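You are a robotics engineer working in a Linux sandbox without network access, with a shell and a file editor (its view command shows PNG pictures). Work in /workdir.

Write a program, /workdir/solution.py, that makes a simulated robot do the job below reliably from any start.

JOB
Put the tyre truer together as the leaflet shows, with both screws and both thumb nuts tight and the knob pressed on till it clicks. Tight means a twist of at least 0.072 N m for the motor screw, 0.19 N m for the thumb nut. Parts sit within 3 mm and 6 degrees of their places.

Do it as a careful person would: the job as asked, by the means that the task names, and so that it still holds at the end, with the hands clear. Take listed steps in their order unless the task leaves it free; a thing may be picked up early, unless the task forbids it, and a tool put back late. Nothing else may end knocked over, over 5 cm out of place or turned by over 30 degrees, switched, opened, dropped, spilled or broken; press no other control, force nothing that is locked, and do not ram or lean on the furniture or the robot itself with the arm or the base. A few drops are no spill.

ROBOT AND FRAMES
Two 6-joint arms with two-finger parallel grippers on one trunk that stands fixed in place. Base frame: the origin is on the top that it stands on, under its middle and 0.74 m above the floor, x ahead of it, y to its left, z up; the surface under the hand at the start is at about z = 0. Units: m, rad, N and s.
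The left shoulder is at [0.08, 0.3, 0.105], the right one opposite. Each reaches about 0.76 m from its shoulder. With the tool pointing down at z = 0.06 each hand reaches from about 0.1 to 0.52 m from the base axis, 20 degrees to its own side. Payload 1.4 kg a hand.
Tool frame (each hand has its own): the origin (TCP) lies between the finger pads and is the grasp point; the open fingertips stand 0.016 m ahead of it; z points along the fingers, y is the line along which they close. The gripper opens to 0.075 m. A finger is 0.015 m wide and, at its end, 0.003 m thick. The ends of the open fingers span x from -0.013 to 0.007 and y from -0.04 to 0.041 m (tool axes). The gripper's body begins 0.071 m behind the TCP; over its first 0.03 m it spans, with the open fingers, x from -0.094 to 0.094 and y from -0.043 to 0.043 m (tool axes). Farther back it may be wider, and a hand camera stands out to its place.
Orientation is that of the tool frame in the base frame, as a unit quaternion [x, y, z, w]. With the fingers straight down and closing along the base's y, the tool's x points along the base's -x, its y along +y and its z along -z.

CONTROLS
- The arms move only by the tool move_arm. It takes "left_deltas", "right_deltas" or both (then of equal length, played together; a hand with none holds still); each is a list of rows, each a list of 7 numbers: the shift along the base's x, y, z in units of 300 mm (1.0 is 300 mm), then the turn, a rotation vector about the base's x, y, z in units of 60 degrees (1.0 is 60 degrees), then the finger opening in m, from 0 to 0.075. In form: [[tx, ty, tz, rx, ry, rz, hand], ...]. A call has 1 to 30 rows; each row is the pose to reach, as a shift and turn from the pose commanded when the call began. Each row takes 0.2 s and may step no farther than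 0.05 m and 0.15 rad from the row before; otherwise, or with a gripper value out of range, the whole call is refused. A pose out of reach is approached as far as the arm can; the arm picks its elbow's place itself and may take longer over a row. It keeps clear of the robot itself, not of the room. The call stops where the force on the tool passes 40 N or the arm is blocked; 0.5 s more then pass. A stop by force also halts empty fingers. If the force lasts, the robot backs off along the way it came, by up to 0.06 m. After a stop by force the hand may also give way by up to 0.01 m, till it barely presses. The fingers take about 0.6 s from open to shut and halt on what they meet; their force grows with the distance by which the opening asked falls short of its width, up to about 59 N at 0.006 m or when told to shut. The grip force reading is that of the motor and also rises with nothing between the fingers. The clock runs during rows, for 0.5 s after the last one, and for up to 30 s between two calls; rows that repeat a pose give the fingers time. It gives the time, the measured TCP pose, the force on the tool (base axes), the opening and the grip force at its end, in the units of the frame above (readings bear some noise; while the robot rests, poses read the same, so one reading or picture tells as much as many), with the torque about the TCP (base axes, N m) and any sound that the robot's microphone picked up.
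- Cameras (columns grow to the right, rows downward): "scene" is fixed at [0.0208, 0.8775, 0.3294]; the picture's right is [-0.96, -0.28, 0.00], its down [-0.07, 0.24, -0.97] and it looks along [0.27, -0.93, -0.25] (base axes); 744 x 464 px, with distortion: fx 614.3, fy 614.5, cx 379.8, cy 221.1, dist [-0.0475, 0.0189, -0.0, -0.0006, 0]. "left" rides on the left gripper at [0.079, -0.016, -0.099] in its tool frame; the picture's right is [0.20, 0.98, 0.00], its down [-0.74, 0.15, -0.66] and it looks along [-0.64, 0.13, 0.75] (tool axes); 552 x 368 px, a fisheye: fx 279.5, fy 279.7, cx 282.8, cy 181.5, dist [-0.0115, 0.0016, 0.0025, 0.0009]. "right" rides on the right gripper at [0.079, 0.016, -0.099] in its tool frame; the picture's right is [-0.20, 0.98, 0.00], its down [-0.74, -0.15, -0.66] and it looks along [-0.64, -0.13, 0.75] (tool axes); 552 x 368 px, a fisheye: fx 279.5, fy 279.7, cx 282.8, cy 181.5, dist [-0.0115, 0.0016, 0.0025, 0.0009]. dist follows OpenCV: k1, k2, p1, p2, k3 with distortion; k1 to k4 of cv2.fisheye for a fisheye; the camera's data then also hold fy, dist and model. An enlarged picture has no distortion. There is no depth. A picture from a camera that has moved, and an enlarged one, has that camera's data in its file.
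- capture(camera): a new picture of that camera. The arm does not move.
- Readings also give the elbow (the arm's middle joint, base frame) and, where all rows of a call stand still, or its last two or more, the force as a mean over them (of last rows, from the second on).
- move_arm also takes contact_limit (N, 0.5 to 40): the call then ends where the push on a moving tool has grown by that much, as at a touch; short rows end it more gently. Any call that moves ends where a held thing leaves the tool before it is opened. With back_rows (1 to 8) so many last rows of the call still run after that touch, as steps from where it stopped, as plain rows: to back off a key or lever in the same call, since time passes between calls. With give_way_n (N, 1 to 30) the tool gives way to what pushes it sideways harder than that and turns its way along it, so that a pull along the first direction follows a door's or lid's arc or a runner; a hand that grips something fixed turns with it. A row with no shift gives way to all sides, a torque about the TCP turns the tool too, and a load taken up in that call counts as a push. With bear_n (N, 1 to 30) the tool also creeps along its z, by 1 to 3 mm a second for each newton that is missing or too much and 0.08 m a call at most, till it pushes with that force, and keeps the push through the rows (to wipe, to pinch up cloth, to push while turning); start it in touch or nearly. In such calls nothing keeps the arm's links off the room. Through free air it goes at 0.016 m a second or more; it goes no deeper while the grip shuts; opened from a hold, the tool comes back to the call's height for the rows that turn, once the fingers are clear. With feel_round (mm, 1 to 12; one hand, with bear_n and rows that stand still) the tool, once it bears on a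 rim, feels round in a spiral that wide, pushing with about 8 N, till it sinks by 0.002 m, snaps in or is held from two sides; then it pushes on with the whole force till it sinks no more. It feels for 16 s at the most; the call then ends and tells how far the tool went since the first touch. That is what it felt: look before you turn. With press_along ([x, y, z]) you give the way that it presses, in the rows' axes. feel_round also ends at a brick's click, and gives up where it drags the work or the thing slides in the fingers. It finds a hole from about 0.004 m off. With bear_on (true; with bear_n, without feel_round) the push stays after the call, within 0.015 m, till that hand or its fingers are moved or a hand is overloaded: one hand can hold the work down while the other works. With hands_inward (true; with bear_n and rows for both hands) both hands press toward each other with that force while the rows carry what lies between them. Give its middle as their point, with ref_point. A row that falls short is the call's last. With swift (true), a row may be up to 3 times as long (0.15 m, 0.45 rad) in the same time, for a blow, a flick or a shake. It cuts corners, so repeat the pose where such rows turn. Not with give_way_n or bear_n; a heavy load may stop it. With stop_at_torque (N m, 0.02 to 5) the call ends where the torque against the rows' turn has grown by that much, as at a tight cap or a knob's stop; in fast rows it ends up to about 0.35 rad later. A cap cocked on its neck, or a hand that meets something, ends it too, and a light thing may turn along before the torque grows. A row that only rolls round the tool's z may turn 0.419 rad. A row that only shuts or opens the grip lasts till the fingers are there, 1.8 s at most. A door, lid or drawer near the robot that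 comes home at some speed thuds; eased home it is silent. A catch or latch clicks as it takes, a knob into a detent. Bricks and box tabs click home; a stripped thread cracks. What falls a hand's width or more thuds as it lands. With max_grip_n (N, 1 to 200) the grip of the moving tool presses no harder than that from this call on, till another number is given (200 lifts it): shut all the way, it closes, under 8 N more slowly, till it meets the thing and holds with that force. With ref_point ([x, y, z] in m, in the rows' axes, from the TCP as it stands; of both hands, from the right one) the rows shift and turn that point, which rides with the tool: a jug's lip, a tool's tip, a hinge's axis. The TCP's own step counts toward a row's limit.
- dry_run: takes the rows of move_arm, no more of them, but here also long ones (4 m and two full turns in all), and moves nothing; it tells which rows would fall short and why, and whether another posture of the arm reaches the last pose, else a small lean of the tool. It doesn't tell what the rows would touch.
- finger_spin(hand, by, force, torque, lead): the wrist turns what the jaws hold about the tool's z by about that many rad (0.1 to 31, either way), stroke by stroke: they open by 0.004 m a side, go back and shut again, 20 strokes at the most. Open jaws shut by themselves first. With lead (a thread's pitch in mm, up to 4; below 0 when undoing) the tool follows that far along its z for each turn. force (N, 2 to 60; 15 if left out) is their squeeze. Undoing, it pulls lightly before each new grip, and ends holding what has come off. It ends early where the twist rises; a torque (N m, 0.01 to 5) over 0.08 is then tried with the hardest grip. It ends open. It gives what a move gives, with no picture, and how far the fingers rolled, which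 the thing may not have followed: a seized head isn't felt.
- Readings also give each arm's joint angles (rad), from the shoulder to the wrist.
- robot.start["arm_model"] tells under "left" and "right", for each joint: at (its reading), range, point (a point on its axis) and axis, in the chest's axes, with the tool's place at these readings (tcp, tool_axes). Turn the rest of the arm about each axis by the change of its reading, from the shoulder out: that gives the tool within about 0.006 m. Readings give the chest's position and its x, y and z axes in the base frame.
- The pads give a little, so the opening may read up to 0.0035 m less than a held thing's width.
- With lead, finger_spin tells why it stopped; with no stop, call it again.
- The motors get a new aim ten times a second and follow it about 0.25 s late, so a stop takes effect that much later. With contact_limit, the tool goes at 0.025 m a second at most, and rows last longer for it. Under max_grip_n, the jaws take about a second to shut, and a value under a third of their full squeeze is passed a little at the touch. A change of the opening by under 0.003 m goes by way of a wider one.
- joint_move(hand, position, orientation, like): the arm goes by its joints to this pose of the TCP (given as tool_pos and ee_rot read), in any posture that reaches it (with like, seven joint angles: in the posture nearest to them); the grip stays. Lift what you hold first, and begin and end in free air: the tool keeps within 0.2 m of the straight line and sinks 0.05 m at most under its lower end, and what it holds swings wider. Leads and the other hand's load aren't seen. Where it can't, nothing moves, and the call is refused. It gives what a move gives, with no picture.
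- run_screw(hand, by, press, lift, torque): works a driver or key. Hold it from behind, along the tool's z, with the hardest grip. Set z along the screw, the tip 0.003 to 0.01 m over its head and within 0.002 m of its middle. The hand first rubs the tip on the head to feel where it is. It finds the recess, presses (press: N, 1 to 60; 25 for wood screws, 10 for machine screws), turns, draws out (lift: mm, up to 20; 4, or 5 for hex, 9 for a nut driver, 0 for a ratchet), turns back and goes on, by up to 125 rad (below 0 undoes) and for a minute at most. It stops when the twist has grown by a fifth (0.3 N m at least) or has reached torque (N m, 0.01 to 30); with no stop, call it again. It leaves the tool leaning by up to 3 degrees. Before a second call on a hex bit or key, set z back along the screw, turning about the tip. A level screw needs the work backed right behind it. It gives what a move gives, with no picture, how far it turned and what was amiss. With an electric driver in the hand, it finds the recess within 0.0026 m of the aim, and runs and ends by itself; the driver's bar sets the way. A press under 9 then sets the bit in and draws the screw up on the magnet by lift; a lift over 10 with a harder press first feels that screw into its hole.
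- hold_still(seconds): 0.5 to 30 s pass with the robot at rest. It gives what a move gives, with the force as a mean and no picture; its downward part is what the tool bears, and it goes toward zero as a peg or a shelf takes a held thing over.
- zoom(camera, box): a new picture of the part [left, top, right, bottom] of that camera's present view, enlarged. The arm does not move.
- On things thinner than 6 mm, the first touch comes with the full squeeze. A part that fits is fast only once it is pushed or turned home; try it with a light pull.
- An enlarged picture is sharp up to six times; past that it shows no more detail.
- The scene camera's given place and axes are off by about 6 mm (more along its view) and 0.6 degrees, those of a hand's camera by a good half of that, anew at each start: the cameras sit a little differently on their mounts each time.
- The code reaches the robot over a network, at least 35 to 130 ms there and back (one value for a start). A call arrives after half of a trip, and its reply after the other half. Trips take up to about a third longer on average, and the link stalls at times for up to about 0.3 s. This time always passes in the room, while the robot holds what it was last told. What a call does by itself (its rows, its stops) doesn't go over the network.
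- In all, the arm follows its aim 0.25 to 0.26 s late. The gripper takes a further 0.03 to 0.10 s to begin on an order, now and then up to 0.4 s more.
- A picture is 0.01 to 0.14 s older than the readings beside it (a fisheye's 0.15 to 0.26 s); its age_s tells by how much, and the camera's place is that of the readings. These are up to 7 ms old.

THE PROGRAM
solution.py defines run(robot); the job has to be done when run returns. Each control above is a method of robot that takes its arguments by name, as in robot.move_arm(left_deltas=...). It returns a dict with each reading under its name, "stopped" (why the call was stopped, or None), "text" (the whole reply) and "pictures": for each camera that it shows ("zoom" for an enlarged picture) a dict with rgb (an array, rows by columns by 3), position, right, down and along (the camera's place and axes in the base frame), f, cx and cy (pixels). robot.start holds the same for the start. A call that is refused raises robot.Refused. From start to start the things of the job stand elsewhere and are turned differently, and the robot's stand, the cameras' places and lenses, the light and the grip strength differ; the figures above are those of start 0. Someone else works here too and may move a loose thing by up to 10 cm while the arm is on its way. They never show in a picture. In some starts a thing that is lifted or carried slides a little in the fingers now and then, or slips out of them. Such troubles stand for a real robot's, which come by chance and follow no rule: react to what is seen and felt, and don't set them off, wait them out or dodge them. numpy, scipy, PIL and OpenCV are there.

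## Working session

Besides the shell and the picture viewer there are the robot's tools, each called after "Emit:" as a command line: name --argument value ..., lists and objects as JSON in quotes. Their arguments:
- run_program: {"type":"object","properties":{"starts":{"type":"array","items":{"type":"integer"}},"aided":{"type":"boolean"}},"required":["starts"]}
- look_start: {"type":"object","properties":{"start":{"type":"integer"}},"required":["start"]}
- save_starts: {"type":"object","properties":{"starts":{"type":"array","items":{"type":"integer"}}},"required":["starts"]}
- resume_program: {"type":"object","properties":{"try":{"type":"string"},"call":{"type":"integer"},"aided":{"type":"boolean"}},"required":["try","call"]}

Start 0 reads:
t: 0.0
left_tool_pos: [0.3945, 0.2969, 0.1195]
left_ee_rot: [-0.001, 1.0, -0.001, -0.011]
left_force: [0.3, -0.3, 0.3]
left_wrist_torque: [0.01, 0.0, 0.01]
left_finger_gap: 0.0749
left_finger_force: 0.1
left_joint angles: [0.007, 0.438, 0.0, 1.316, 1.408, 1.567, 0.009]
left_elbow: [0.1921, 0.299, 0.344]
right_tool_pos: [0.3965, -0.2969, 0.1221]
right_ee_rot: [0.002, 1.0, 0.001, -0.013]
right_force: [0.9, 0.2, 0.1]
right_wrist_torque: [-0.01, -0.01, 0.01]
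right_finger_gap: 0.0749
right_finger_force: 0.1
right_joint angles: [0.007, 0.452, 0.0, 1.286, 1.431, 1.569, 0.01]
right_elbow: [0.195, -0.2989, 0.3431]
chest position: [-0.0, 0.0002, 0.1049]
chest axes: [[1.0, 0.0, 0.0], [0.0, 1.0, 0.0], [0.0, 0.0, 1.0]]
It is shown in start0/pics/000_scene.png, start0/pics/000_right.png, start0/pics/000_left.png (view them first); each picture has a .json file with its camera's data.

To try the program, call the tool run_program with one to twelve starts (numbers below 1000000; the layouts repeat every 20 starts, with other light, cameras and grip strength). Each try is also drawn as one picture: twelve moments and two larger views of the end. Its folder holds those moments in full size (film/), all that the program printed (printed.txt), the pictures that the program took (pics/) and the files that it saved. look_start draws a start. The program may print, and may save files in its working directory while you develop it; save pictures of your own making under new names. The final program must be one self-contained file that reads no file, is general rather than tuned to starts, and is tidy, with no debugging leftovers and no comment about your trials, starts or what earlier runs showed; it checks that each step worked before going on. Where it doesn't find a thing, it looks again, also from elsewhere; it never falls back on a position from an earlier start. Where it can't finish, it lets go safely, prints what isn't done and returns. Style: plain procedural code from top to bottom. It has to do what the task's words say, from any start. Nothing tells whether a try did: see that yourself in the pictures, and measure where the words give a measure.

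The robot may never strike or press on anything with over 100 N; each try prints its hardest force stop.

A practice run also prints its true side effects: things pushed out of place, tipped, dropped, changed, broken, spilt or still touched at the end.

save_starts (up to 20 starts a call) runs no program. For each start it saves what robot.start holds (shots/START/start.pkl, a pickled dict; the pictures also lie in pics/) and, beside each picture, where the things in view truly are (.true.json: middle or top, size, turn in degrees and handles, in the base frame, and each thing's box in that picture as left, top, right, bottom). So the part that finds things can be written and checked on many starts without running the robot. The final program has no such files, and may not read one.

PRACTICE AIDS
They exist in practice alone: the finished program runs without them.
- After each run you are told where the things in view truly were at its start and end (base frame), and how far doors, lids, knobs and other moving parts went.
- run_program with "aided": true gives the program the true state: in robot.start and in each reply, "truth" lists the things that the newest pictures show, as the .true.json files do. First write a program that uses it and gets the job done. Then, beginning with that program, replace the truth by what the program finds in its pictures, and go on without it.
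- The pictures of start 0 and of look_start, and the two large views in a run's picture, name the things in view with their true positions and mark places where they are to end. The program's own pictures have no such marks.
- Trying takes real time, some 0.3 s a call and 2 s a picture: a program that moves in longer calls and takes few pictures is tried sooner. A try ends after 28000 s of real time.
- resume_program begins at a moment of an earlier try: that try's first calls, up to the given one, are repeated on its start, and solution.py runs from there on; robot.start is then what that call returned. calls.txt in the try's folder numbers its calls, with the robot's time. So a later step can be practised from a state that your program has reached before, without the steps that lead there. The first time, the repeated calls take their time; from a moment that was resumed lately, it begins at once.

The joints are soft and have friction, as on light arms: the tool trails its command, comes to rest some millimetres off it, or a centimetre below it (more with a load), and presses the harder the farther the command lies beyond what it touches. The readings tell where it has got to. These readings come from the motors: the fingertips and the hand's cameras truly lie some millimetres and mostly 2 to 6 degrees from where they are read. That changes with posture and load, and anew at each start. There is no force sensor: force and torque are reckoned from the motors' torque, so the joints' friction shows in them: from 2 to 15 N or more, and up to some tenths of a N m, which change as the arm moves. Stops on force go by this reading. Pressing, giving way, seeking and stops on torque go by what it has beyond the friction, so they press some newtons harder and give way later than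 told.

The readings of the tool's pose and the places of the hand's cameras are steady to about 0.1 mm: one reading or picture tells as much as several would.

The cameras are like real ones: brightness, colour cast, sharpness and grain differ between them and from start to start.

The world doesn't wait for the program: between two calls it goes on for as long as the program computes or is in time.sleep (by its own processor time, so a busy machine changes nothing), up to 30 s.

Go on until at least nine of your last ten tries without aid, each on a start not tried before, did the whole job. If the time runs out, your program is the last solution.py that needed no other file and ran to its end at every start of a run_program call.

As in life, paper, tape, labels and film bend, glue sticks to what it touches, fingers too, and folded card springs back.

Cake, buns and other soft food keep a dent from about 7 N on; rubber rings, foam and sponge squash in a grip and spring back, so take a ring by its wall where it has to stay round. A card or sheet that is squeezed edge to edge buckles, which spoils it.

```bash
cd /workdir; ls -laR . | head -60; nproc; free -g; python3 -V; for f in start0/pics/*.json; do echo $f; cat $f; echo; done
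```

```text
.:
total 16
drwxr-xr-x  4 agent agent 4096 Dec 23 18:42 .
drwxr-xr-x 22 root  root  4096 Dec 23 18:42 ..
drwxr-xr-x  2 agent agent 4096 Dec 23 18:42 pics
drwxr-xr-x  3 agent agent 4096 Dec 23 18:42 start0

./pics:
total 8
drwxr-xr-x 2 agent agent 4096 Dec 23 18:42 .
drwxr-xr-x 4 agent agent 4096 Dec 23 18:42 ..

./start0:
total 12
drwxr-xr-x 3 agent agent 4096 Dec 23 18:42 .
drwxr-xr-x 4 agent agent 4096 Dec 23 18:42 ..
drwxr-xr-x 2 agent agent 4096 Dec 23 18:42 pics

./start0/pics:
total 1060
drwxr-xr-x 2 agent agent   4096 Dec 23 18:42 .
drwxr-xr-x 3 agent agent   4096 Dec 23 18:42 ..
-rw-r--r-- 1 agent agent    272 Jan  1  1970 000_left.json
-rw-r--r-- 1 agent agent 283063 Jan  1  1970 000_left.png
-rw-r--r-- 1 agent agent    275 Jan  1  1970 000_right.json
-rw-r--r-- 1 agent agent 306578 Jan  1  1970 000_right.png
-rw-r--r-- 1 agent agent    274 Jan  1  1970 000_scene.json
-rw-r--r-- 1 agent agent 467860 Jan  1  1970 000_scene.png
2
               total        used        free      shared  buff/cache   available
Mem:               3           0           3           0           0           3
Swap:              0           0           0
Python 3.13.15
start0/pics/000_left.json
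{"position": [0.3181, 0.2804, 0.2204], "right": [-0.2059, 0.9785, 0.0014], "down": [0.7516, 0.1571, 0.6407], "along": [0.6267, 0.133, -0.7678], "f": 279.5, "cx": 282.8, "cy": 181.5, "fy": 279.7, "dist": [-0.0115, 0.0016, 0.0025, 0.0009], "model": "fisheye", "age_s": 0.25}
start0/pics/000_right.json
{"position": [0.3199, -0.2796, 0.2242], "right": [0.2047, 0.9788, -0.0037], "down": [0.7548, -0.1554, 0.6372], "along": [0.6232, -0.1332, -0.7707], "f": 279.5, "cx": 282.8, "cy": 181.5, "fy": 279.7, "dist": [-0.0115, 0.0016, 0.0025, 0.0009], "model": "fisheye", "age_s": 0.2}
start0/pics/000_scene.json
{"position": [0.0208, 0.8775, 0.3294], "right": [-0.961, -0.2764, 0.0], "down": [-0.0704, 0.2448, -0.967], "along": [0.2673, -0.9293, -0.2547], "f": 614.3, "cx": 379.8, "cy": 221.1, "fy": 614.5, "dist": [-0.0475, 0.0189, -0.0, -0.0006, 0], "model": "radial", "age_s": 0.041}
```

View /workdir/start0/pics/000_scene.png

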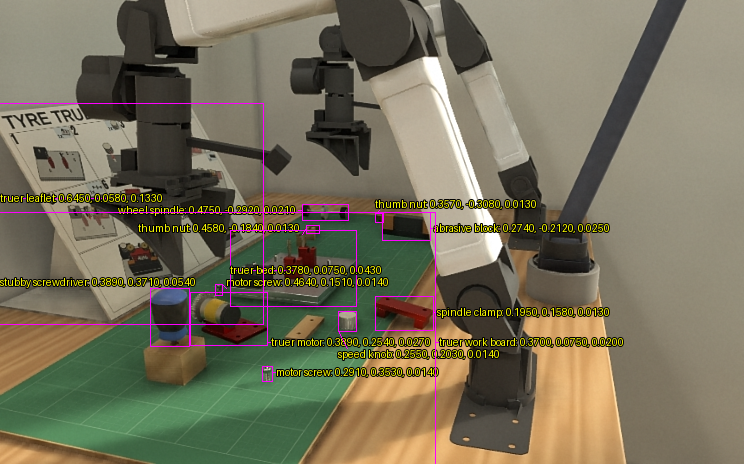

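View /workdir/start0/pics/000_right.png

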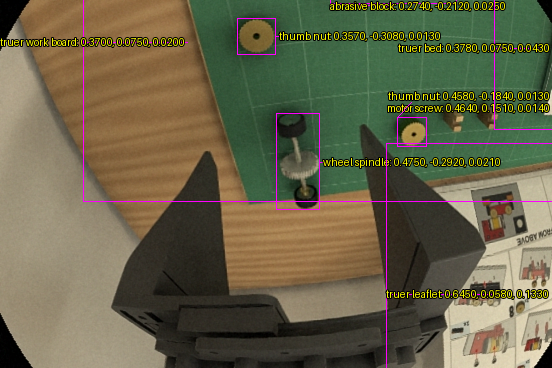

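View /workdir/start0/pics/000_left.png

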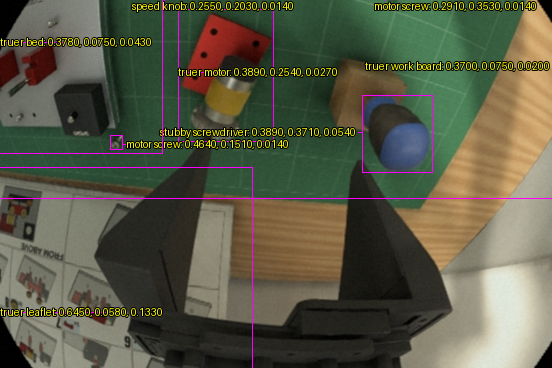

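Emit:
save_starts --starts '[0,1,2,3,4,5,6,7,8,9,10,11,12,13,14,15,16,17,18,19]'

```text
shots/0: start.pkl, pics/000_scene.true.json, pics/000_right.true.json, pics/000_left.true.json
shots/1: start.pkl, pics/000_scene.true.json, pics/000_right.true.json, pics/000_left.true.json
shots/2: start.pkl, pics/000_scene.true.json, pics/000_right.true.json, pics/000_left.true.json
shots/3: start.pkl, pics/000_scene.true.json, pics/000_right.true.json, pics/000_left.true.json
shots/4: start.pkl, pics/000_scene.true.json, pics/000_right.true.json, pics/000_left.true.json
shots/5: start.pkl, pics/000_scene.true.json, pics/000_right.true.json, pics/000_left.true.json
shots/6: start.pkl, pics/000_scene.true.json, pics/000_right.true.json, pics/000_left.true.json
shots/7: start.pkl, pics/000_scene.true.json, pics/000_right.true.json, pics/000_left.true.json
shots/8: start.pkl, pics/000_scene.true.json, pics/000_right.true.json, pics/000_left.true.json
shots/9: start.pkl, pics/000_scene.true.json, pics/000_right.true.json, pics/000_left.true.json
shots/10: start.pkl, pics/000_scene.true.json, pics/000_right.true.json, pics/000_left.true.json
shots/11: start.pkl, pics/000_scene.true.json, pics/000_right.true.json, pics/000_left.true.json
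shots/12: start.pkl, pics/000_scene.true.json, pics/000_right.true.json, pics/000_left.true.json
shots/13: start.pkl, pics/000_scene.true.json, pics/000_right.true.json, pics/000_left.true.json
shots/14: start.pkl, pics/000_scene.true.json, pics/000_right.true.json, pics/000_left.true.json
shots/15: start.pkl, pics/000_scene.true.json, pics/000_right.true.json, pics/000_left.true.json
shots/16: start.pkl, pics/000_scene.true.json, pics/000_right.true.json, pics/000_left.true.json
shots/17: start.pkl, pics/000_scene.true.json, pics/000_right.true.json, pics/000_left.true.json
shots/18: start.pkl, pics/000_scene.true.json, pics/000_right.true.json, pics/000_left.true.json
shots/19: start.pkl, pics/000_scene.true.json, pics/000_right.true.json, pics/000_left.true.json
```

Emit:
look_start --start 1

```text
t: 0.0
left_tool_pos: [0.3966, 0.2969, 0.1164]
left_ee_rot: [0.001, 1.0, -0.002, -0.007]
left_force: [0.4, 0.1, 0.0]
left_wrist_torque: [0.0, -0.03, -0.01]
left_finger_gap: 0.0751
left_finger_force: 0.0
left_joint angles: [0.007, 0.438, 0.0, 1.325, 1.393, 1.566, 0.005]
left_elbow: [0.1921, 0.2989, 0.344]
right_tool_pos: [0.3967, -0.2965, 0.1217]
right_ee_rot: [0.0, 1.0, 0.003, -0.013]
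right_force: [0.1, 0.4, -0.8]
right_wrist_torque: [0.0, 0.0, 0.01]
right_finger_gap: 0.0751
right_finger_force: 0.1
right_joint angles: [0.007, 0.452, 0.0, 1.286, 1.429, 1.566, 0.007]
right_elbow: [0.1949, -0.2991, 0.343]
chest position: [-0.0, -0.0, 0.105]
chest axes: [[1.0, 0.0, 0.0], [0.0, 1.0, 0.0], [0.0, 0.0, 1.0]]
pictures: runs/002_start1/pics/000_scene.png, runs/002_start1/pics/000_right.png, runs/002_start1/pics/000_left.png
```

```bash
cd /workdir; ls -R shots/0 runs; for f in shots/0/pics/*.true.json; do echo $f; cat $f; echo; done; python3 -c "
import pickle,pprint
d=pickle.load(open('shots/0/start.pkl','rb'))
for k,v in d.items():
    if k=='pictures':
        for c,p in v.items():
            print(c,{a:(b if a!='rgb' else b.shape) for a,b in p.items()})
    else: print(k,v)
"
```

```text
runs:
002_start1

runs/002_start1:
pics

runs/002_start1/pics:
000_left.json
000_left.png
000_right.json
000_right.png
000_scene.json
000_scene.png

shots/0:
pics
start.pkl

shots/0/pics:
000_left.json
000_left.png
000_left.true.json
000_right.json
000_right.png
000_right.true.json
000_scene.json
000_scene.png
000_scene.true.json
shots/0/pics/000_left.true.json
{"time_s": 0.0, "things": [{"name": "truer motor", "centre": [0.389, 0.254, 0.027], "size": [0.073, 0.053, 0.043], "yaw": 161.0, "tilt": 0, "foot_top_z": [0.006, 0.049], "box": [178, 9, 273, 141]}, {"name": "wheel spindle", "centre": [0.475, -0.292, 0.021], "size": [0.094, 0.031, 0.031], "yaw": -177.0, "tilt": 0, "foot_top_z": [0.006, 0.037]}, {"name": "spindle clamp", "centre": [0.195, 0.158, 0.013], "size": [0.07, 0.025, 0.019], "yaw": 172.0, "tilt": 7, "foot_top_z": [0.0, 0.027]}, {"name": "abrasive block", "centre": [0.274, -0.212, 0.025], "size": [0.108, 0.023, 0.038], "yaw": -9.0, "tilt": 0, "foot_top_z": [0.006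, 0.044]}, {"name": "motor screw", "centre": [0.464, 0.151, 0.014], "size": [0.009, 0.009, 0.015], "yaw": 57.0, "tilt": 0, "foot_top_z": [0.006, 0.021], "box": [110, 135, 122, 149]}, {"name": "motor screw", "centre": [0.291, 0.353, 0.014], "size": [0.009, 0.009, 0.015], "yaw": 135.0, "tilt": 0, "foot_top_z": [0.006, 0.021], "box": [374, -39, 394, -23]}, {"name": "thumb nut", "centre": [0.357, -0.308, 0.013], "size": [0.025, 0.025, 0.014], "yaw": -19.0, "tilt": 0, "foot_top_z": [0.006, 0.02]}, {"name": "thumb nut", "centre": [0.458, -0.184, 0.013], "size": [0.025, 0.025, 0.014], "yaw": -9.0, "tilt": 0, "foot_top_z": [0.006, 0.02]}, {"name": "speed knob", "centre": [0.255, 0.203, 0.014], "size": [0.022, 0.022, 0.016], "yaw": -146.0, "tilt": 0, "foot_top_z": [0.006, 0.022], "box": [132, -127, 196, -80]}, {"name": "stubby screwdriver", "centre": [0.389, 0.371, 0.054], "size": [0.095, 0.036, 0.033], "yaw": 76.0, "tilt": 87, "foot_top_z": [0.005, 0.103], "handles": [[0.388, 0.369, 0.08]], "box": [362, 95, 432, 172]}, {"name": "truer bed", "centre": [0.378, 0.075, 0.043], "size": [0.164, 0.132, 0.074], "yaw": -90.0, "tilt": 0, "foot_top_z": [0.006, 0.08], "box": [-32, -67, 162, 153]}, {"name": "truer work board", "centre": [0.37, 0.075, 0.02], "size": [0.86, 0.33, 0.04], "yaw": -90.0, "tilt": 0, "foot_top_z": [0.0, 0.04], "box": [-33, -69, 595, 198]}, {"name": "truer leaflet", "centre": [0.645, 0.058, 0.133], "size": [0.42, 0.193, 0.265], "yaw": -91.0, "tilt": 0, "foot_top_z": [0.0, 0.265], "box": [-33, 167, 252, 460]}]}
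shots/0/pics/000_right.true.json
{"time_s": 0.0, "things": [{"name": "truer motor", "centre": [0.389, 0.254, 0.027], "size": [0.073, 0.053, 0.043], "yaw": 161.0, "tilt": 0, "foot_top_z": [0.006, 0.049]}, {"name": "wheel spindle", "centre": [0.475, -0.292, 0.021], "size": [0.094, 0.031, 0.031], "yaw": -177.0, "tilt": 0, "foot_top_z": [0.006, 0.037], "box": [276, 113, 319, 209]}, {"name": "spindle clamp", "centre": [0.195, 0.158, 0.013], "size": [0.07, 0.025, 0.019], "yaw": 172.0, "tilt": 7, "foot_top_z": [0.0, 0.027]}, {"name": "abrasive block", "centre": [0.274, -0.212, 0.025], "size": [0.108, 0.023, 0.038], "yaw": -9.0, "tilt": 0, "foot_top_z": [0.006, 0.044], "box": [330, -132, 456, 3]}, {"name": "motor screw", "centre": [0.464, 0.151, 0.014], "size": [0.009, 0.009, 0.015], "yaw": 57.0, "tilt": 0, "foot_top_z": [0.006, 0.021], "box": [590, 119, 596, 128]}, {"name": "motor screw", "centre": [0.291, 0.353, 0.014], "size": [0.009, 0.009, 0.015], "yaw": 135.0, "tilt": 0, "foot_top_z": [0.006, 0.021]}, {"name": "thumb nut", "centre": [0.357, -0.308, 0.013], "size": [0.025, 0.025, 0.014], "yaw": -19.0, "tilt": 0, "foot_top_z": [0.006, 0.02], "box": [237, 18, 275, 54]}, {"name": "thumb nut", "centre": [0.458, -0.184, 0.013], "size": [0.025, 0.025, 0.014], "yaw": -9.0, "tilt": 0, "foot_top_z": [0.006, 0.02], "box": [397, 117, 426, 146]}, {"name": "speed knob", "centre": [0.255, 0.203, 0.014], "size": [0.022, 0.022, 0.016], "yaw": -146.0, "tilt": 0, "foot_top_z": [0.006, 0.022]}, {"name": "stubby screwdriver", "centre": [0.389, 0.371, 0.054], "size": [0.095, 0.036, 0.033], "yaw": 76.0, "tilt": 87, "foot_top_z": [0.005, 0.103], "handles": [[0.388, 0.369, 0.08]]}, {"name": "truer bed", "centre": [0.378, 0.075, 0.043], "size": [0.164, 0.132, 0.074], "yaw": -90.0, "tilt": 0, "foot_top_z":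 [0.006, 0.08], "box": [494, -38, 596, 129]}, {"name": "truer work board", "centre": [0.37, 0.075, 0.02], "size": [0.86, 0.33, 0.04], "yaw": -90.0, "tilt": 0, "foot_top_z": [0.0, 0.04], "box": [83, -119, 598, 201]}, {"name": "truer leaflet", "centre": [0.645, 0.058, 0.133], "size": [0.42, 0.193, 0.265], "yaw": -91.0, "tilt": 0, "foot_top_z": [0.0, 0.265], "box": [386, 143, 598, 440]}]}
shots/0/pics/000_scene.true.json
{"time_s": 0.0, "things": [{"name": "truer motor", "centre": [0.389, 0.254, 0.027], "size": [0.073, 0.053, 0.043], "yaw": 161.0, "tilt": 0, "foot_top_z": [0.006, 0.049], "box": [190, 292, 267, 345]}, {"name": "wheel spindle", "centre": [0.475, -0.292, 0.021], "size": [0.094, 0.031, 0.031], "yaw": -177.0, "tilt": 0, "foot_top_z": [0.006, 0.037], "box": [302, 204, 348, 220]}, {"name": "spindle clamp", "centre": [0.195, 0.158, 0.013], "size": [0.07, 0.025, 0.019], "yaw": 172.0, "tilt": 7, "foot_top_z": [0.0, 0.027], "box": [375, 296, 433, 330]}, {"name": "abrasive block", "centre": [0.274, -0.212, 0.025], "size": [0.108, 0.023, 0.038], "yaw": -9.0, "tilt": 0, "foot_top_z": [0.006, 0.044], "box": [382, 212, 430, 240]}, {"name": "motor screw", "centre": [0.464, 0.151, 0.014], "size": [0.009, 0.009, 0.015], "yaw": 57.0, "tilt": 0, "foot_top_z": [0.006, 0.021], "box": [215, 284, 222, 295]}, {"name": "motor screw", "centre": [0.291, 0.353, 0.014], "size": [0.009, 0.009, 0.015], "yaw": 135.0, "tilt": 0, "foot_top_z": [0.006, 0.021], "box": [262, 366, 272, 381]}, {"name": "thumb nut", "centre": [0.357, -0.308, 0.013], "size": [0.025, 0.025, 0.014], "yaw": -19.0, "tilt": 0, "foot_top_z": [0.006, 0.02], "box": [375, 213, 383, 222]}, {"name": "thumb nut", "centre": [0.458, -0.184, 0.013], "size": [0.025, 0.025, 0.014], "yaw": -9.0, "tilt": 0, "foot_top_z": [0.006, 0.02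], "box": [306, 225, 319, 233]}, {"name": "speed knob", "centre": [0.255, 0.203, 0.014], "size": [0.022, 0.022, 0.016], "yaw": -146.0, "tilt": 0, "foot_top_z": [0.006, 0.022], "box": [338, 311, 356, 331]}, {"name": "stubby screwdriver", "centre": [0.389, 0.371, 0.054], "size": [0.095, 0.036, 0.033], "yaw": 76.0, "tilt": 87, "foot_top_z": [0.005, 0.103], "handles": [[0.388, 0.369, 0.08]], "box": [150, 288, 189, 346]}, {"name": "truer bed", "centre": [0.378, 0.075, 0.043], "size": [0.164, 0.132, 0.074], "yaw": -90.0, "tilt": 0, "foot_top_z": [0.006, 0.08], "box": [230, 230, 356, 306]}, {"name": "truer work board", "centre": [0.37, 0.075, 0.02], "size": [0.86, 0.33, 0.04], "yaw": -90.0, "tilt": 0, "foot_top_z": [0.0, 0.04], "box": [-17, 212, 435, 470]}, {"name": "truer leaflet", "centre": [0.645, 0.058, 0.133], "size": [0.42, 0.193, 0.265], "yaw": -91.0, "tilt": 0, "foot_top_z": [0.0, 0.265], "box": [-11, 103, 263, 324]}]}
stopped None
text t: 0.0
left_tool_pos: [0.3945, 0.2969, 0.1195]
left_ee_rot: [-0.001, 1.0, -0.001, -0.011]
left_force: [0.3, -0.3, 0.3]
left_wrist_torque: [0.01, 0.0, 0.01]
left_finger_gap: 0.0749
left_finger_force: 0.1
left_joint angles: [0.007, 0.438, 0.0, 1.316, 1.408, 1.567, 0.009]
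left_elbow: [0.1921, 0.299, 0.344]
right_tool_pos: [0.3965, -0.2969, 0.1221]
right_ee_rot: [0.002, 1.0, 0.001, -0.013]
right_force: [0.9, 0.2, 0.1]
right_wrist_torque: [-0.01, -0.01, 0.01]
right_finger_gap: 0.0749
right_finger_force: 0.1
right_joint angles: [0.007, 0.452, 0.0, 1.286, 1.431, 1.569, 0.01]
right_elbow: [0.195, -0.2989, 0.3431]
chest position: [-0.0, 0.0002, 0.1049]
chest axes: [[1.0, 0.0, 0.0], [0.0, 1.0, 0.0], [0.0, 0.0, 1.0]]
t 0.0
left_tool_pos [0.3945, 0.2969, 0.1195]
left_ee_rot [-0.001, 1.0, -0.001, -0.011]
left_force [0.3, -0.3, 0.3]
left_wrist_torque [0.01, 0.0, 0.01]
left_finger_gap 0.0749
left_finger_force 0.1
left_joint angles [0.007, 0.438, 0.0, 1.316, 1.408, 1.567, 0.009]
left_elbow [0.1921, 0.299, 0.344]
right_tool_pos [0.3965, -0.2969, 0.1221]
right_ee_rot [0.002, 1.0, 0.001, -0.013]
right_force [0.9, 0.2, 0.1]
right_wrist_torque [-0.01, -0.01, 0.01]
right_finger_gap 0.0749
right_finger_force 0.1
right_joint angles [0.007, 0.452, 0.0, 1.286, 1.431, 1.569, 0.01]
right_elbow [0.195, -0.2989, 0.3431]
chest position [-0.0, 0.0002, 0.1049]
chest axes [[1.0, 0.0, 0.0], [0.0, 1.0, 0.0], [0.0, 0.0, 1.0]]
scene {'position': array([0.0208, 0.8775, 0.3294]), 'right': array([-0.961 , -0.2764,  0.    ]), 'down': array([-0.0704,  0.2448, -0.967 ]), 'along': array([ 0.2673, -0.9293, -0.2547]), 'f': 614.3, 'cx': 379.8, 'cy': 221.1, 'fy': 614.5, 'dist': array([-0.0475,  0.0189, -0.    , -0.0006,  0.    ]), 'model': 'radial', 'age_s': 0.041, 'rgb': (464, 744, 3)}
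right {'position': array([ 0.3199, -0.2796,  0.2242]), 'right': array([ 0.2047,  0.9788, -0.0037]), 'down': array([ 0.7548, -0.1554,  0.6372]), 'along': array([ 0.6232, -0.1332, -0.7707]), 'f': 279.5, 'cx': 282.8, 'cy': 181.5, 'fy': 279.7, 'dist': array([-0.0115,  0.0016,  0.0025,  0.0009]), 'model': 'fisheye', 'age_s': 0.2, 'rgb': (368, 552, 3)}
left {'position': array([0.3181, 0.2804, 0.2204]), 'right': array([-0.2059,  0.9785,  0.0014]), 'down': array([0.7516, 0.1571, 0.6407]), 'along': array([ 0.6267,  0.133 , -0.7678]), 'f': 279.5, 'cx': 282.8, 'cy': 181.5, 'fy': 279.7, 'dist': array([-0.0115,  0.0016,  0.0025,  0.0009]), 'model': 'fisheye', 'age_s': 0.25, 'rgb': (368, 552, 3)}
arm_model {'left': {'at': [0.00681, 0.4372, 0.0, 1.31598, 1.40935, 1.56818, 0.0082], 'range': [[-2.58309, 3.01942], [-1.53589, 2.05949], [0.0, 0.0], [0.03491, 3.05433], [-1.53589, 1.53589], [0.03491, 3.10669], [-2.05949, 2.05949]], 'point': [[0.06, 0.3, -0.0409], [0.08, 0.2998, 0.0], [0.08, 0.2998, 0.0], [0.1918, 0.2991, 0.2392], [0.4436, 0.2974, 0.2538], [0.4816, 0.2971, 0.179], [0.4413, 0.2973, 0.1445]], 'axis': [[0.0, 0.0, -1.0], [0.0068, 1.0, 0.0], [0.0, 0.0, 0.0], [0.0068, 1.0, 0.0], [0.0068, 1.0, 0.0], [0.9998, -0.0068, -0.0209], [0.0209, 0.0025, 0.9998]], 'slides': [False, False, False, False, False, False, False], 'tcp': [0.3946, 0.2969, 0.0144], 'tool_axes': [[-0.9998, -0.0013, 0.0209], [-0.0014, 1.0, -0.0025], [-0.0209, -0.0025, -0.9998]]}, 'right': {'at': [0.00663, 0.45134, 0.0, 1.28543, 1.43082, 1.5687, 0.0096], 'range': [[-2.58309, 3.01942], [-1.53589, 2.05949], [0.0, 0.0], [0.03491, 3.05433], [-1.53589, 1.53589], [0.03491, 3.10669], [-2.05949, 2.05949]], 'point': [[0.06, -0.3, -0.0409], [0.08, -0.2998, 0.0], [0.08, -0.2998, 0.0], [0.1951, -0.2991, 0.2376], [0.4467, -0.2974, 0.2563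], [0.4842, -0.2972, 0.1813], [0.4438, -0.2974, 0.147]], 'axis': [[0.0, 0.0, 1.0], [-0.0066, 1.0, 0.0], [0.0, 0.0, 0.0], [-0.0066, 1.0, 0.0], [-0.0066, 1.0, 0.0], [-0.9996, -0.0066, 0.0261], [-0.0261, 0.002, -0.9997]], 'slides': [False, False, False, False, False, False, False], 'tcp': [0.3964, -0.297, 0.0172], 'tool_axes': [[-0.9997, 0.003, 0.0261], [0.0031, 1.0, 0.0019], [-0.0261, 0.002, -0.9997]]}}
```

View /workdir/runs/002_start1/pics/000_scene.png

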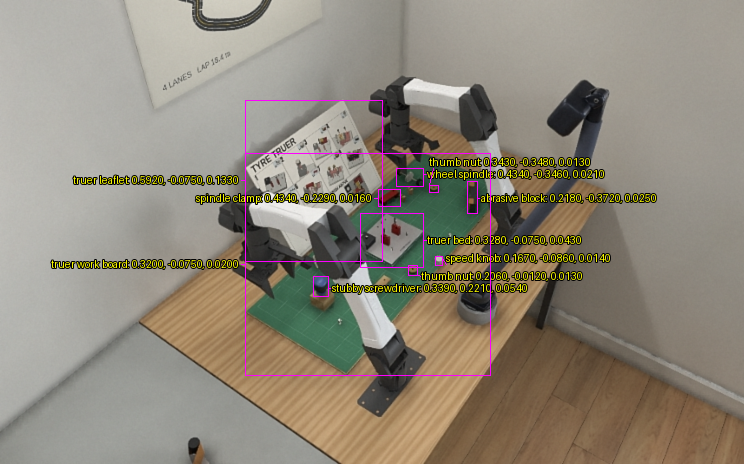

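```bash
cd /workdir; mkdir -p tmp; cat > tmp/survey.py <<'E'
import json,pickle,numpy as np,cv2
ims=[]
for s in range(20):
    d=pickle.load(open(f'shots/{s}/start.pkl','rb'))
    t=json.load(open(f'shots/{s}/pics/000_scene.true.json'))
    p=d['pictures']['scene']
    print('==',s,'cam',p['position'],p['along'],p['f'],p['rgb'].shape, d['pictures']['left']['rgb'].shape, d['pictures']['left']['f'],d['pictures']['left'].get('model'),'L',d['left_tool_pos'],'R',d['right_tool_pos'],d['chest position'])
    print('   ',' | '.join(f"{x['name'].split()[-1][:5]} {x['centre'][0]:.3f},{x['centre'][1]:.3f} y{x['yaw']:.0f} t{x['tilt']}" for x in t['things']))
    im=cv2.resize(p['rgb'][:,:,::-1],(496,310)); cv2.putText(im,str(s),(5,25),0,0.9,(0,255,255),2); ims.append(im)
cv2.imwrite('tmp/m0.png',np.vstack([np.hstack(ims[i*4:i*4+4]) for i in range(5)]))
E
python3 tmp/survey.py
```

```text
== 0 cam [0.0208 0.8775 0.3294] [ 0.2673 -0.9293 -0.2547] 614.3 (464, 744, 3) (368, 552, 3) 279.5 fisheye L [0.3945, 0.2969, 0.1195] R [0.3965, -0.2969, 0.1221] [-0.0, 0.0002, 0.1049]
    motor 0.389,0.254 y161 t0 | spind 0.475,-0.292 y-177 t0 | clamp 0.195,0.158 y172 t7 | block 0.274,-0.212 y-9 t0 | screw 0.464,0.151 y57 t0 | screw 0.291,0.353 y135 t0 | nut 0.357,-0.308 y-19 t0 | nut 0.458,-0.184 y-9 t0 | knob 0.255,0.203 y-146 t0 | screw 0.389,0.371 y76 t87 | bed 0.378,0.075 y-90 t0 | board 0.370,0.075 y-90 t0 | leafl 0.645,0.058 y-91 t0
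== 1 cam [-0.3892  0.9866  1.2607] [ 0.4205 -0.604  -0.677 ] 614.3 (464, 744, 3) (368, 552, 3) 279.5 fisheye L [0.3966, 0.2969, 0.1164] R [0.3967, -0.2965, 0.1217] [-0.0, -0.0, 0.105]
    motor 0.424,0.092 y-116 t0 | spind 0.434,-0.346 y173 t0 | clamp 0.434,-0.229 y-99 t0 | block 0.218,-0.372 y-63 t0 | screw 0.260,0.244 y44 t0 | nut 0.206,-0.012 y77 t0 | nut 0.343,-0.348 y126 t0 | knob 0.167,-0.086 y-151 t0 | screw 0.339,0.221 y76 t87 | bed 0.328,-0.075 y-90 t0 | board 0.320,-0.075 y-90 t0 | leafl 0.592,-0.075 y-90 t0
== 2 cam [0.116  0.1011 1.0494] [ 0.1467 -0.1796 -0.9727] 586.6 (464, 744, 3) (368, 552, 3) 279.5 fisheye L [0.397, 0.2963, 0.1254] R [0.3976, -0.2965, 0.1278] [-0.0, -0.0, 0.105]
    motor 0.459,0.155 y45 t0 | spind 0.488,-0.146 y-88 t0 | clamp 0.229,-0.284 y153 t0 | block 0.188,-0.138 y-152 t5 | screw 0.511,0.081 y45 t0 | screw 0.273,-0.063 y131 t0 | nut 0.256,0.077 y-94 t0 | nut 0.425,-0.424 y68 t0 | knob 0.283,0.258 y-144 t0 | screw 0.389,0.271 y76 t87 | bed 0.378,-0.025 y-90 t0 | board 0.370,-0.025 y-90 t0 | leafl 0.645,0.002 y-90 t0
== 3 cam [ 0.0594 -0.1443  1.0647] [ 0.1786  0.1415 -0.9737] 501.0 (464, 744, 3) (368, 552, 3) 279.5 fisheye L [0.3968, 0.2966, 0.1182] R [0.396, -0.2967, 0.1228] [-0.0001, 0.0, 0.105]
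    motor 0.284,0.218 y-28 t0 | spind 0.483,-0.254 y49 t0 | clamp 0.270,-0.246 y-33 t0 | block 0.459,-0.383 y68 t0 | screw 0.375,0.114 y92 t0 | screw 0.520,0.145 y63 t0 | nut 0.234,-0.137 y95 t0 | nut 0.504,-0.014 y73 t0 | knob 0.221,0.142 y84 t0 | screw 0.388,0.271 y64 t87 | bed 0.378,-0.025 y-90 t0 | board 0.370,-0.025 y-90 t0 | leafl 0.642,-0.025 y-90 t0
== 4 cam [-0.1863  0.4485  0.7904] [ 0.4341 -0.6166 -0.6568] 614.3 (464, 744, 3) (368, 552, 3) 279.5 fisheye L [0.3959, 0.2968, 0.1113] R [0.3981, -0.2966, 0.1214] [0.0001, -0.0001, 0.1048]
    motor 0.449,0.046 y-132 t0 | spind 0.433,-0.270 y-117 t0 | clamp 0.233,-0.396 y-137 t0 | block 0.462,-0.471 y71 t0 | screw 0.247,0.058 y121 t0 | screw 0.345,0.048 y99 t0 | nut 0.375,-0.004 y-27 t0 | nut 0.354,-0.262 y125 t0 | knob 0.377,0.044 y76 t0 | screw 0.389,0.171 y76 t87 | bed 0.378,-0.125 y-90 t0 | board 0.370,-0.125 y-90 t0 | leafl 0.642,-0.125 y-90 t0 | gun 0.199,0.692 y2 t0
== 5 cam [-0.0438 -0.3753  0.8426] [ 0.3397  0.4509 -0.8254] 515.8 (464, 744, 3) (368, 552, 3) 279.5 fisheye L [0.3975, 0.2967, 0.1169] R [0.3957, -0.2971, 0.1226] [-0.0, 0.0003, 0.1048]
    motor 0.351,0.213 y-170 t0 | spind 0.157,0.045 y-106 t0 | clamp 0.260,-0.216 y-117 t0 | block 0.427,-0.088 y-121 t0 | screw 0.438,0.043 y-66 t0 | screw 0.262,0.401 y30 t0 | nut 0.429,0.190 y155 t0 | nut 0.167,-0.186 y144 t0 | knob 0.406,0.327 y-104 t0 | screw 0.339,0.371 y76 t87 | bed 0.328,0.075 y-90 t0 | board 0.320,0.075 y-90 t0 | leafl 0.592,0.075 y-90 t0
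== 6 cam [-0.1171  0.3186  0.8762] [ 0.4274 -0.4398 -0.7899] 604.2 (464, 744, 3) (368, 552, 3) 279.5 fisheye L [0.397, 0.2966, 0.1173] R [0.3972, -0.2963, 0.1219] [-0.0, 0.0, 0.1051]
    motor 0.382,0.135 y170 t0 | spind 0.351,-0.231 y-71 t0 | clamp 0.238,-0.261 y-119 t0 | block 0.453,-0.337 y27 t0 | screw 0.482,0.163 y-66 t0 | screw 0.262,0.047 y-97 t0 | nut 0.493,-0.211 y-19 t0 | nut 0.399,-0.436 y-116 t0 | knob 0.197,0.135 y-101 t22 | screw 0.389,0.271 y76 t87 | bed 0.378,-0.025 y-90 t0 | board 0.370,-0.025 y-90 t0 | leafl 0.648,-0.012 y-91 t0
== 7 cam [-0.0823  0.4652  0.7672] [ 0.43   -0.53   -0.7309] 538.1 (464, 744, 3) (368, 552, 3) 279.5 fisheye L [0.3979, 0.2965, 0.1067] R [0.3969, -0.2964, 0.1216] [0.0, 0.0, 0.1047]
    motor 0.203,0.075 y62 t0 | spind 0.390,-0.125 y2 t13 | clamp 0.360,-0.200 y14 t0 | block 0.277,-0.273 y-76 t0 | screw 0.344,0.305 y-151 t0 | nut 0.495,-0.176 y21 t0 | nut 0.087,-0.083 y23 t0 | knob 0.441,0.171 y5 t0 | screw 0.388,0.321 y67 t86 | bed 0.378,0.025 y-90 t0 | board 0.370,0.025 y-90 t0 | leafl 0.642,0.025 y-90 t0
== 8 cam [-0.1461  0.4942  0.848 ] [ 0.4    -0.5081 -0.7628] 563.2 (464, 744, 3) (368, 552, 3) 279.5 fisheye L [0.3973, 0.2971, 0.1245] R [0.3987, -0.2965, 0.1285] [-0.0001, -0.0, 0.1049]
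    motor 0.223,0.220 y156 t0 | spind 0.477,-0.190 y-152 t0 | clamp 0.370,-0.215 y60 t0 | block 0.463,-0.326 y2 t0 | screw 0.319,0.348 y174 t0 | screw 0.255,0.137 y-104 t0 | nut 0.197,-0.175 y122 t35 | nut 0.219,0.048 y-61 t0 | knob 0.255,0.340 y-112 t0 | screw 0.389,0.321 y76 t87 | bed 0.378,0.025 y-90 t0 | board 0.370,0.025 y-90 t0 | leafl 0.642,0.025 y-90 t0
== 9 cam [-0.2071  0.432   0.7881] [ 0.4717 -0.5372 -0.6992] 614.3 (464, 744, 3) (368, 552, 3) 279.5 fisheye L [0.3967, 0.2966, 0.1165] R [0.3967, -0.2966, 0.1217] [0.0001, 0.0, 0.1051]
    motor 0.416,0.141 y16 t0 | spind 0.170,-0.156 y57 t0 | clamp 0.359,-0.443 y22 t0 | block 0.376,-0.363 y168 t0 | screw 0.425,-0.067 y-137 t0 | screw 0.227,-0.024 y-71 t0 | nut 0.192,-0.020 y-106 t0 | nut 0.180,-0.329 y-86 t0 | knob 0.200,0.148 y-17 t0 | screw 0.339,0.221 y76 t87 | bed 0.328,-0.075 y-90 t0 | board 0.320,-0.075 y-90 t0 | leafl 0.592,-0.075 y-90 t0
== 10 cam [-0.3709  1.207   0.9603] [ 0.3854 -0.7674 -0.5124] 614.3 (464, 744, 3) (368, 552, 3) 279.5 fisheye L [0.3971, 0.2968, 0.117] R [0.3968, -0.2963, 0.1216] [-0.0, 0.0002, 0.1049]
    motor 0.421,0.266 y174 t0 | spind 0.138,-0.076 y25 t4 | clamp 0.274,-0.360 y123 t0 | block 0.425,-0.261 y-147 t0 | screw 0.473,-0.062 y-179 t0 | screw 0.327,0.224 y-11 t0 | nut 0.236,-0.223 y-114 t0 | nut 0.202,-0.157 y103 t0 | knob 0.349,0.178 y-90 t0 | screw 0.339,0.321 y76 t87 | bed 0.328,0.025 y-90 t0 | board 0.320,0.025 y-90 t0 | leafl 0.592,0.025 y-90 t0
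== 11 cam [0.1186 0.0072 1.0151] [ 0.207  -0.011  -0.9783] 583.3 (464, 744, 3) (368, 552, 3) 279.5 fisheye L [0.3966, 0.2968, 0.1168] R [0.3968, -0.2973, 0.1222] [-0.0002, 0.0001, 0.105]
    motor 0.402,0.222 y-4 t0 | spind 0.383,-0.226 y-46 t0 | clamp 0.285,-0.253 y-63 t0 | block 0.506,-0.254 y-76 t0 | screw 0.386,0.269 y-155 t0 | screw 0.268,0.004 y133 t0 | nut 0.395,-0.334 y95 t0 | nut 0.262,0.071 y165 t0 | knob 0.244,0.151 y46 t0 | screw 0.389,0.371 y76 t87 | bed 0.378,0.075 y-90 t0 | board 0.370,0.075 y-90 t0 | leafl 0.647,0.060 y-89 t0
== 12 cam [-0.1943  0.7895  0.9574] [ 0.3523 -0.6583 -0.6652] 614.3 (464, 744, 3) (368, 552, 3) 279.5 fisheye L [0.3981, 0.2966, 0.1179] R [0.397, -0.2969, 0.1221] [-0.0001, 0.0001, 0.1048]
    motor 0.222,0.071 y-136 t0 | spind 0.485,-0.228 y104 t0 | clamp 0.211,-0.165 y-170 t7 | block 0.396,-0.403 y-173 t0 | screw 0.318,0.256 y-86 t0 | screw 0.474,0.174 y98 t0 | nut 0.228,-0.263 y111 t0 | nut 0.260,-0.065 y-118 t0 | knob 0.322,0.185 y127 t0 | screw 0.389,0.271 y76 t87 | bed 0.378,-0.025 y-90 t0 | board 0.370,-0.025 y-90 t0 | leafl 0.642,-0.025 y-90 t0
== 13 cam [-0.0782  0.3299  0.9186] [ 0.2895 -0.3813 -0.8779] 477.6 (464, 744, 3) (368, 552, 3) 279.5 fisheye L [0.3988, 0.2965, 0.1109] R [0.3996, -0.2971, 0.1281] [0.0, 0.0001, 0.1051]
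    motor 0.217,0.250 y30 t0 | spind 0.250,-0.383 y-92 t0 | clamp 0.259,-0.245 y-90 t0 | block 0.324,-0.492 y-129 t0 | screw 0.464,0.111 y-5 t0 | nut 0.347,-0.405 y49 t0 | nut 0.146,0.028 y-41 t31 | knob 0.165,-0.148 y84 t0 | screw 0.339,0.221 y76 t87 | bed 0.328,-0.075 y-90 t0 | board 0.320,-0.075 y-90 t0 | leafl 0.595,-0.101 y-91 t0
== 14 cam [-0.1521  0.7246  0.3476] [ 0.4883 -0.8345 -0.2552] 614.3 (464, 744, 3) (368, 552, 3) 279.5 fisheye L [0.3968, 0.2966, 0.1255] R [0.3988, -0.2972, 0.1268] [-0.0, 0.0001, 0.105]
    motor 0.333,0.230 y-101 t0 | spind 0.340,-0.140 y178 t0 | clamp 0.258,-0.318 y84 t0 | block 0.404,-0.368 y43 t0 | screw 0.298,0.156 y-111 t0 | nut 0.286,-0.257 y5 t0 | nut 0.115,0.058 y-11 t0 | knob 0.416,0.306 y-177 t0 | screw 0.339,0.321 y76 t87 | bed 0.328,0.025 y-90 t0 | board 0.320,0.025 y-90 t0 | leafl 0.592,0.025 y-90 t0
== 15 cam [-0.1125  0.6603  1.1232] [ 0.2947 -0.5446 -0.7852] 614.3 (464, 744, 3) (368, 552, 3) 279.5 fisheye L [0.3975, 0.2964, 0.1168] R [0.3964, -0.2966, 0.1219] [0.0, -0.0001, 0.1049]
    motor 0.291,0.284 y-133 t0 | spind 0.383,-0.402 y74 t0 | clamp 0.261,-0.036 y-119 t0 | block 0.353,-0.306 y159 t0 | screw 0.241,-0.197 y30 t0 | nut 0.465,-0.281 y-169 t0 | nut 0.342,-0.159 y92 t0 | knob 0.496,0.221 y13 t0 | screw 0.389,0.271 y76 t87 | bed 0.378,-0.025 y-90 t0 | board 0.370,-0.025 y-90 t0 | leafl 0.642,-0.025 y-90 t0
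== 16 cam [0.0387 0.1242 1.0429] [ 0.1896 -0.1917 -0.963 ] 477.2 (464, 744, 3) (368, 552, 3) 279.5 fisheye L [0.3958, 0.2968, 0.1163] R [0.396, -0.2968, 0.1214] [-0.0001, -0.0001, 0.1049]
    motor 0.200,0.018 y-78 t12 | spind 0.470,-0.225 y143 t0 | clamp 0.190,-0.109 y-87 t0 | block 0.455,-0.333 y53 t0 | screw 0.307,0.241 y-106 t0 | screw 0.515,-0.077 y-119 t0 | nut 0.249,-0.319 y46 t0 | nut 0.280,-0.246 y-170 t0 | knob 0.450,0.208 y12 t0 | screw 0.389,0.221 y76 t87 | bed 0.378,-0.075 y-90 t0 | board 0.370,-0.075 y-90 t0 | leafl 0.642,-0.075 y-90 t0
== 17 cam [-0.107   0.3385  0.881 ] [ 0.4077 -0.3441 -0.8458] 547.7 (464, 744, 3) (368, 552, 3) 279.5 fisheye L [0.3967, 0.2966, 0.1198] R [0.3928, -0.2968, 0.125] [0.0, 0.0001, 0.105]
    motor 0.192,0.099 y-36 t7 | spind 0.409,-0.274 y173 t0 | clamp 0.510,0.120 y-100 t0 | block 0.215,-0.227 y127 t0 | screw 0.308,-0.135 y-49 t0 | screw 0.255,0.259 y0 t0 | nut 0.226,0.193 y-143 t0 | nut 0.219,0.009 y88 t0 | knob 0.274,0.199 y90 t0 | screw 0.389,0.321 y76 t87 | bed 0.378,0.025 y-90 t0 | board 0.370,0.025 y-90 t0 | leafl 0.642,0.025 y-90 t0
== 18 cam [-0.113  -0.4716  0.8606] [ 0.4146  0.4592 -0.7857] 614.3 (464, 744, 3) (368, 552, 3) 279.5 fisheye L [0.3964, 0.2964, 0.1195] R [0.3959, -0.2968, 0.1225] [0.0001, 0.0001, 0.105]
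    motor 0.222,0.086 y-5 t0 | spind 0.367,-0.393 y22 t0 | clamp 0.218,-0.176 y-160 t7 | block 0.275,-0.327 y96 t0 | screw 0.352,0.086 y-12 t0 | screw 0.198,-0.053 y-1 t0 | nut 0.365,0.130 y-162 t0 | nut 0.242,-0.245 y178 t0 | knob 0.267,0.157 y57 t0 | screw 0.388,0.271 y64 t87 | bed 0.378,-0.025 y-90 t0 | board 0.370,-0.025 y-90 t0 | leafl 0.642,-0.025 y-90 t0
== 19 cam [-0.0628  0.4552  0.8186] [ 0.3813 -0.5882 -0.7132] 614.3 (464, 744, 3) (368, 552, 3) 279.5 fisheye L [0.3976, 0.2964, 0.1091] R [0.3963, -0.2965, 0.1218] [-0.0001, -0.0, 0.1049]
    motor 0.434,0.184 y-16 t0 | spind 0.412,-0.225 y32 t0 | clamp 0.228,-0.041 y94 t0 | block 0.172,-0.213 y-95 t0 | screw 0.205,-0.100 y-6 t0 | screw 0.148,-0.103 y172 t0 | nut 0.335,-0.211 y113 t0 | nut 0.294,-0.096 y-178 t0 | knob 0.446,0.031 y171 t0 | screw 0.339,0.321 y76 t87 | bed 0.328,0.025 y-90 t0 | board 0.320,0.025 y-90 t0 | leafl 0.592,0.025 y-90 t0
```

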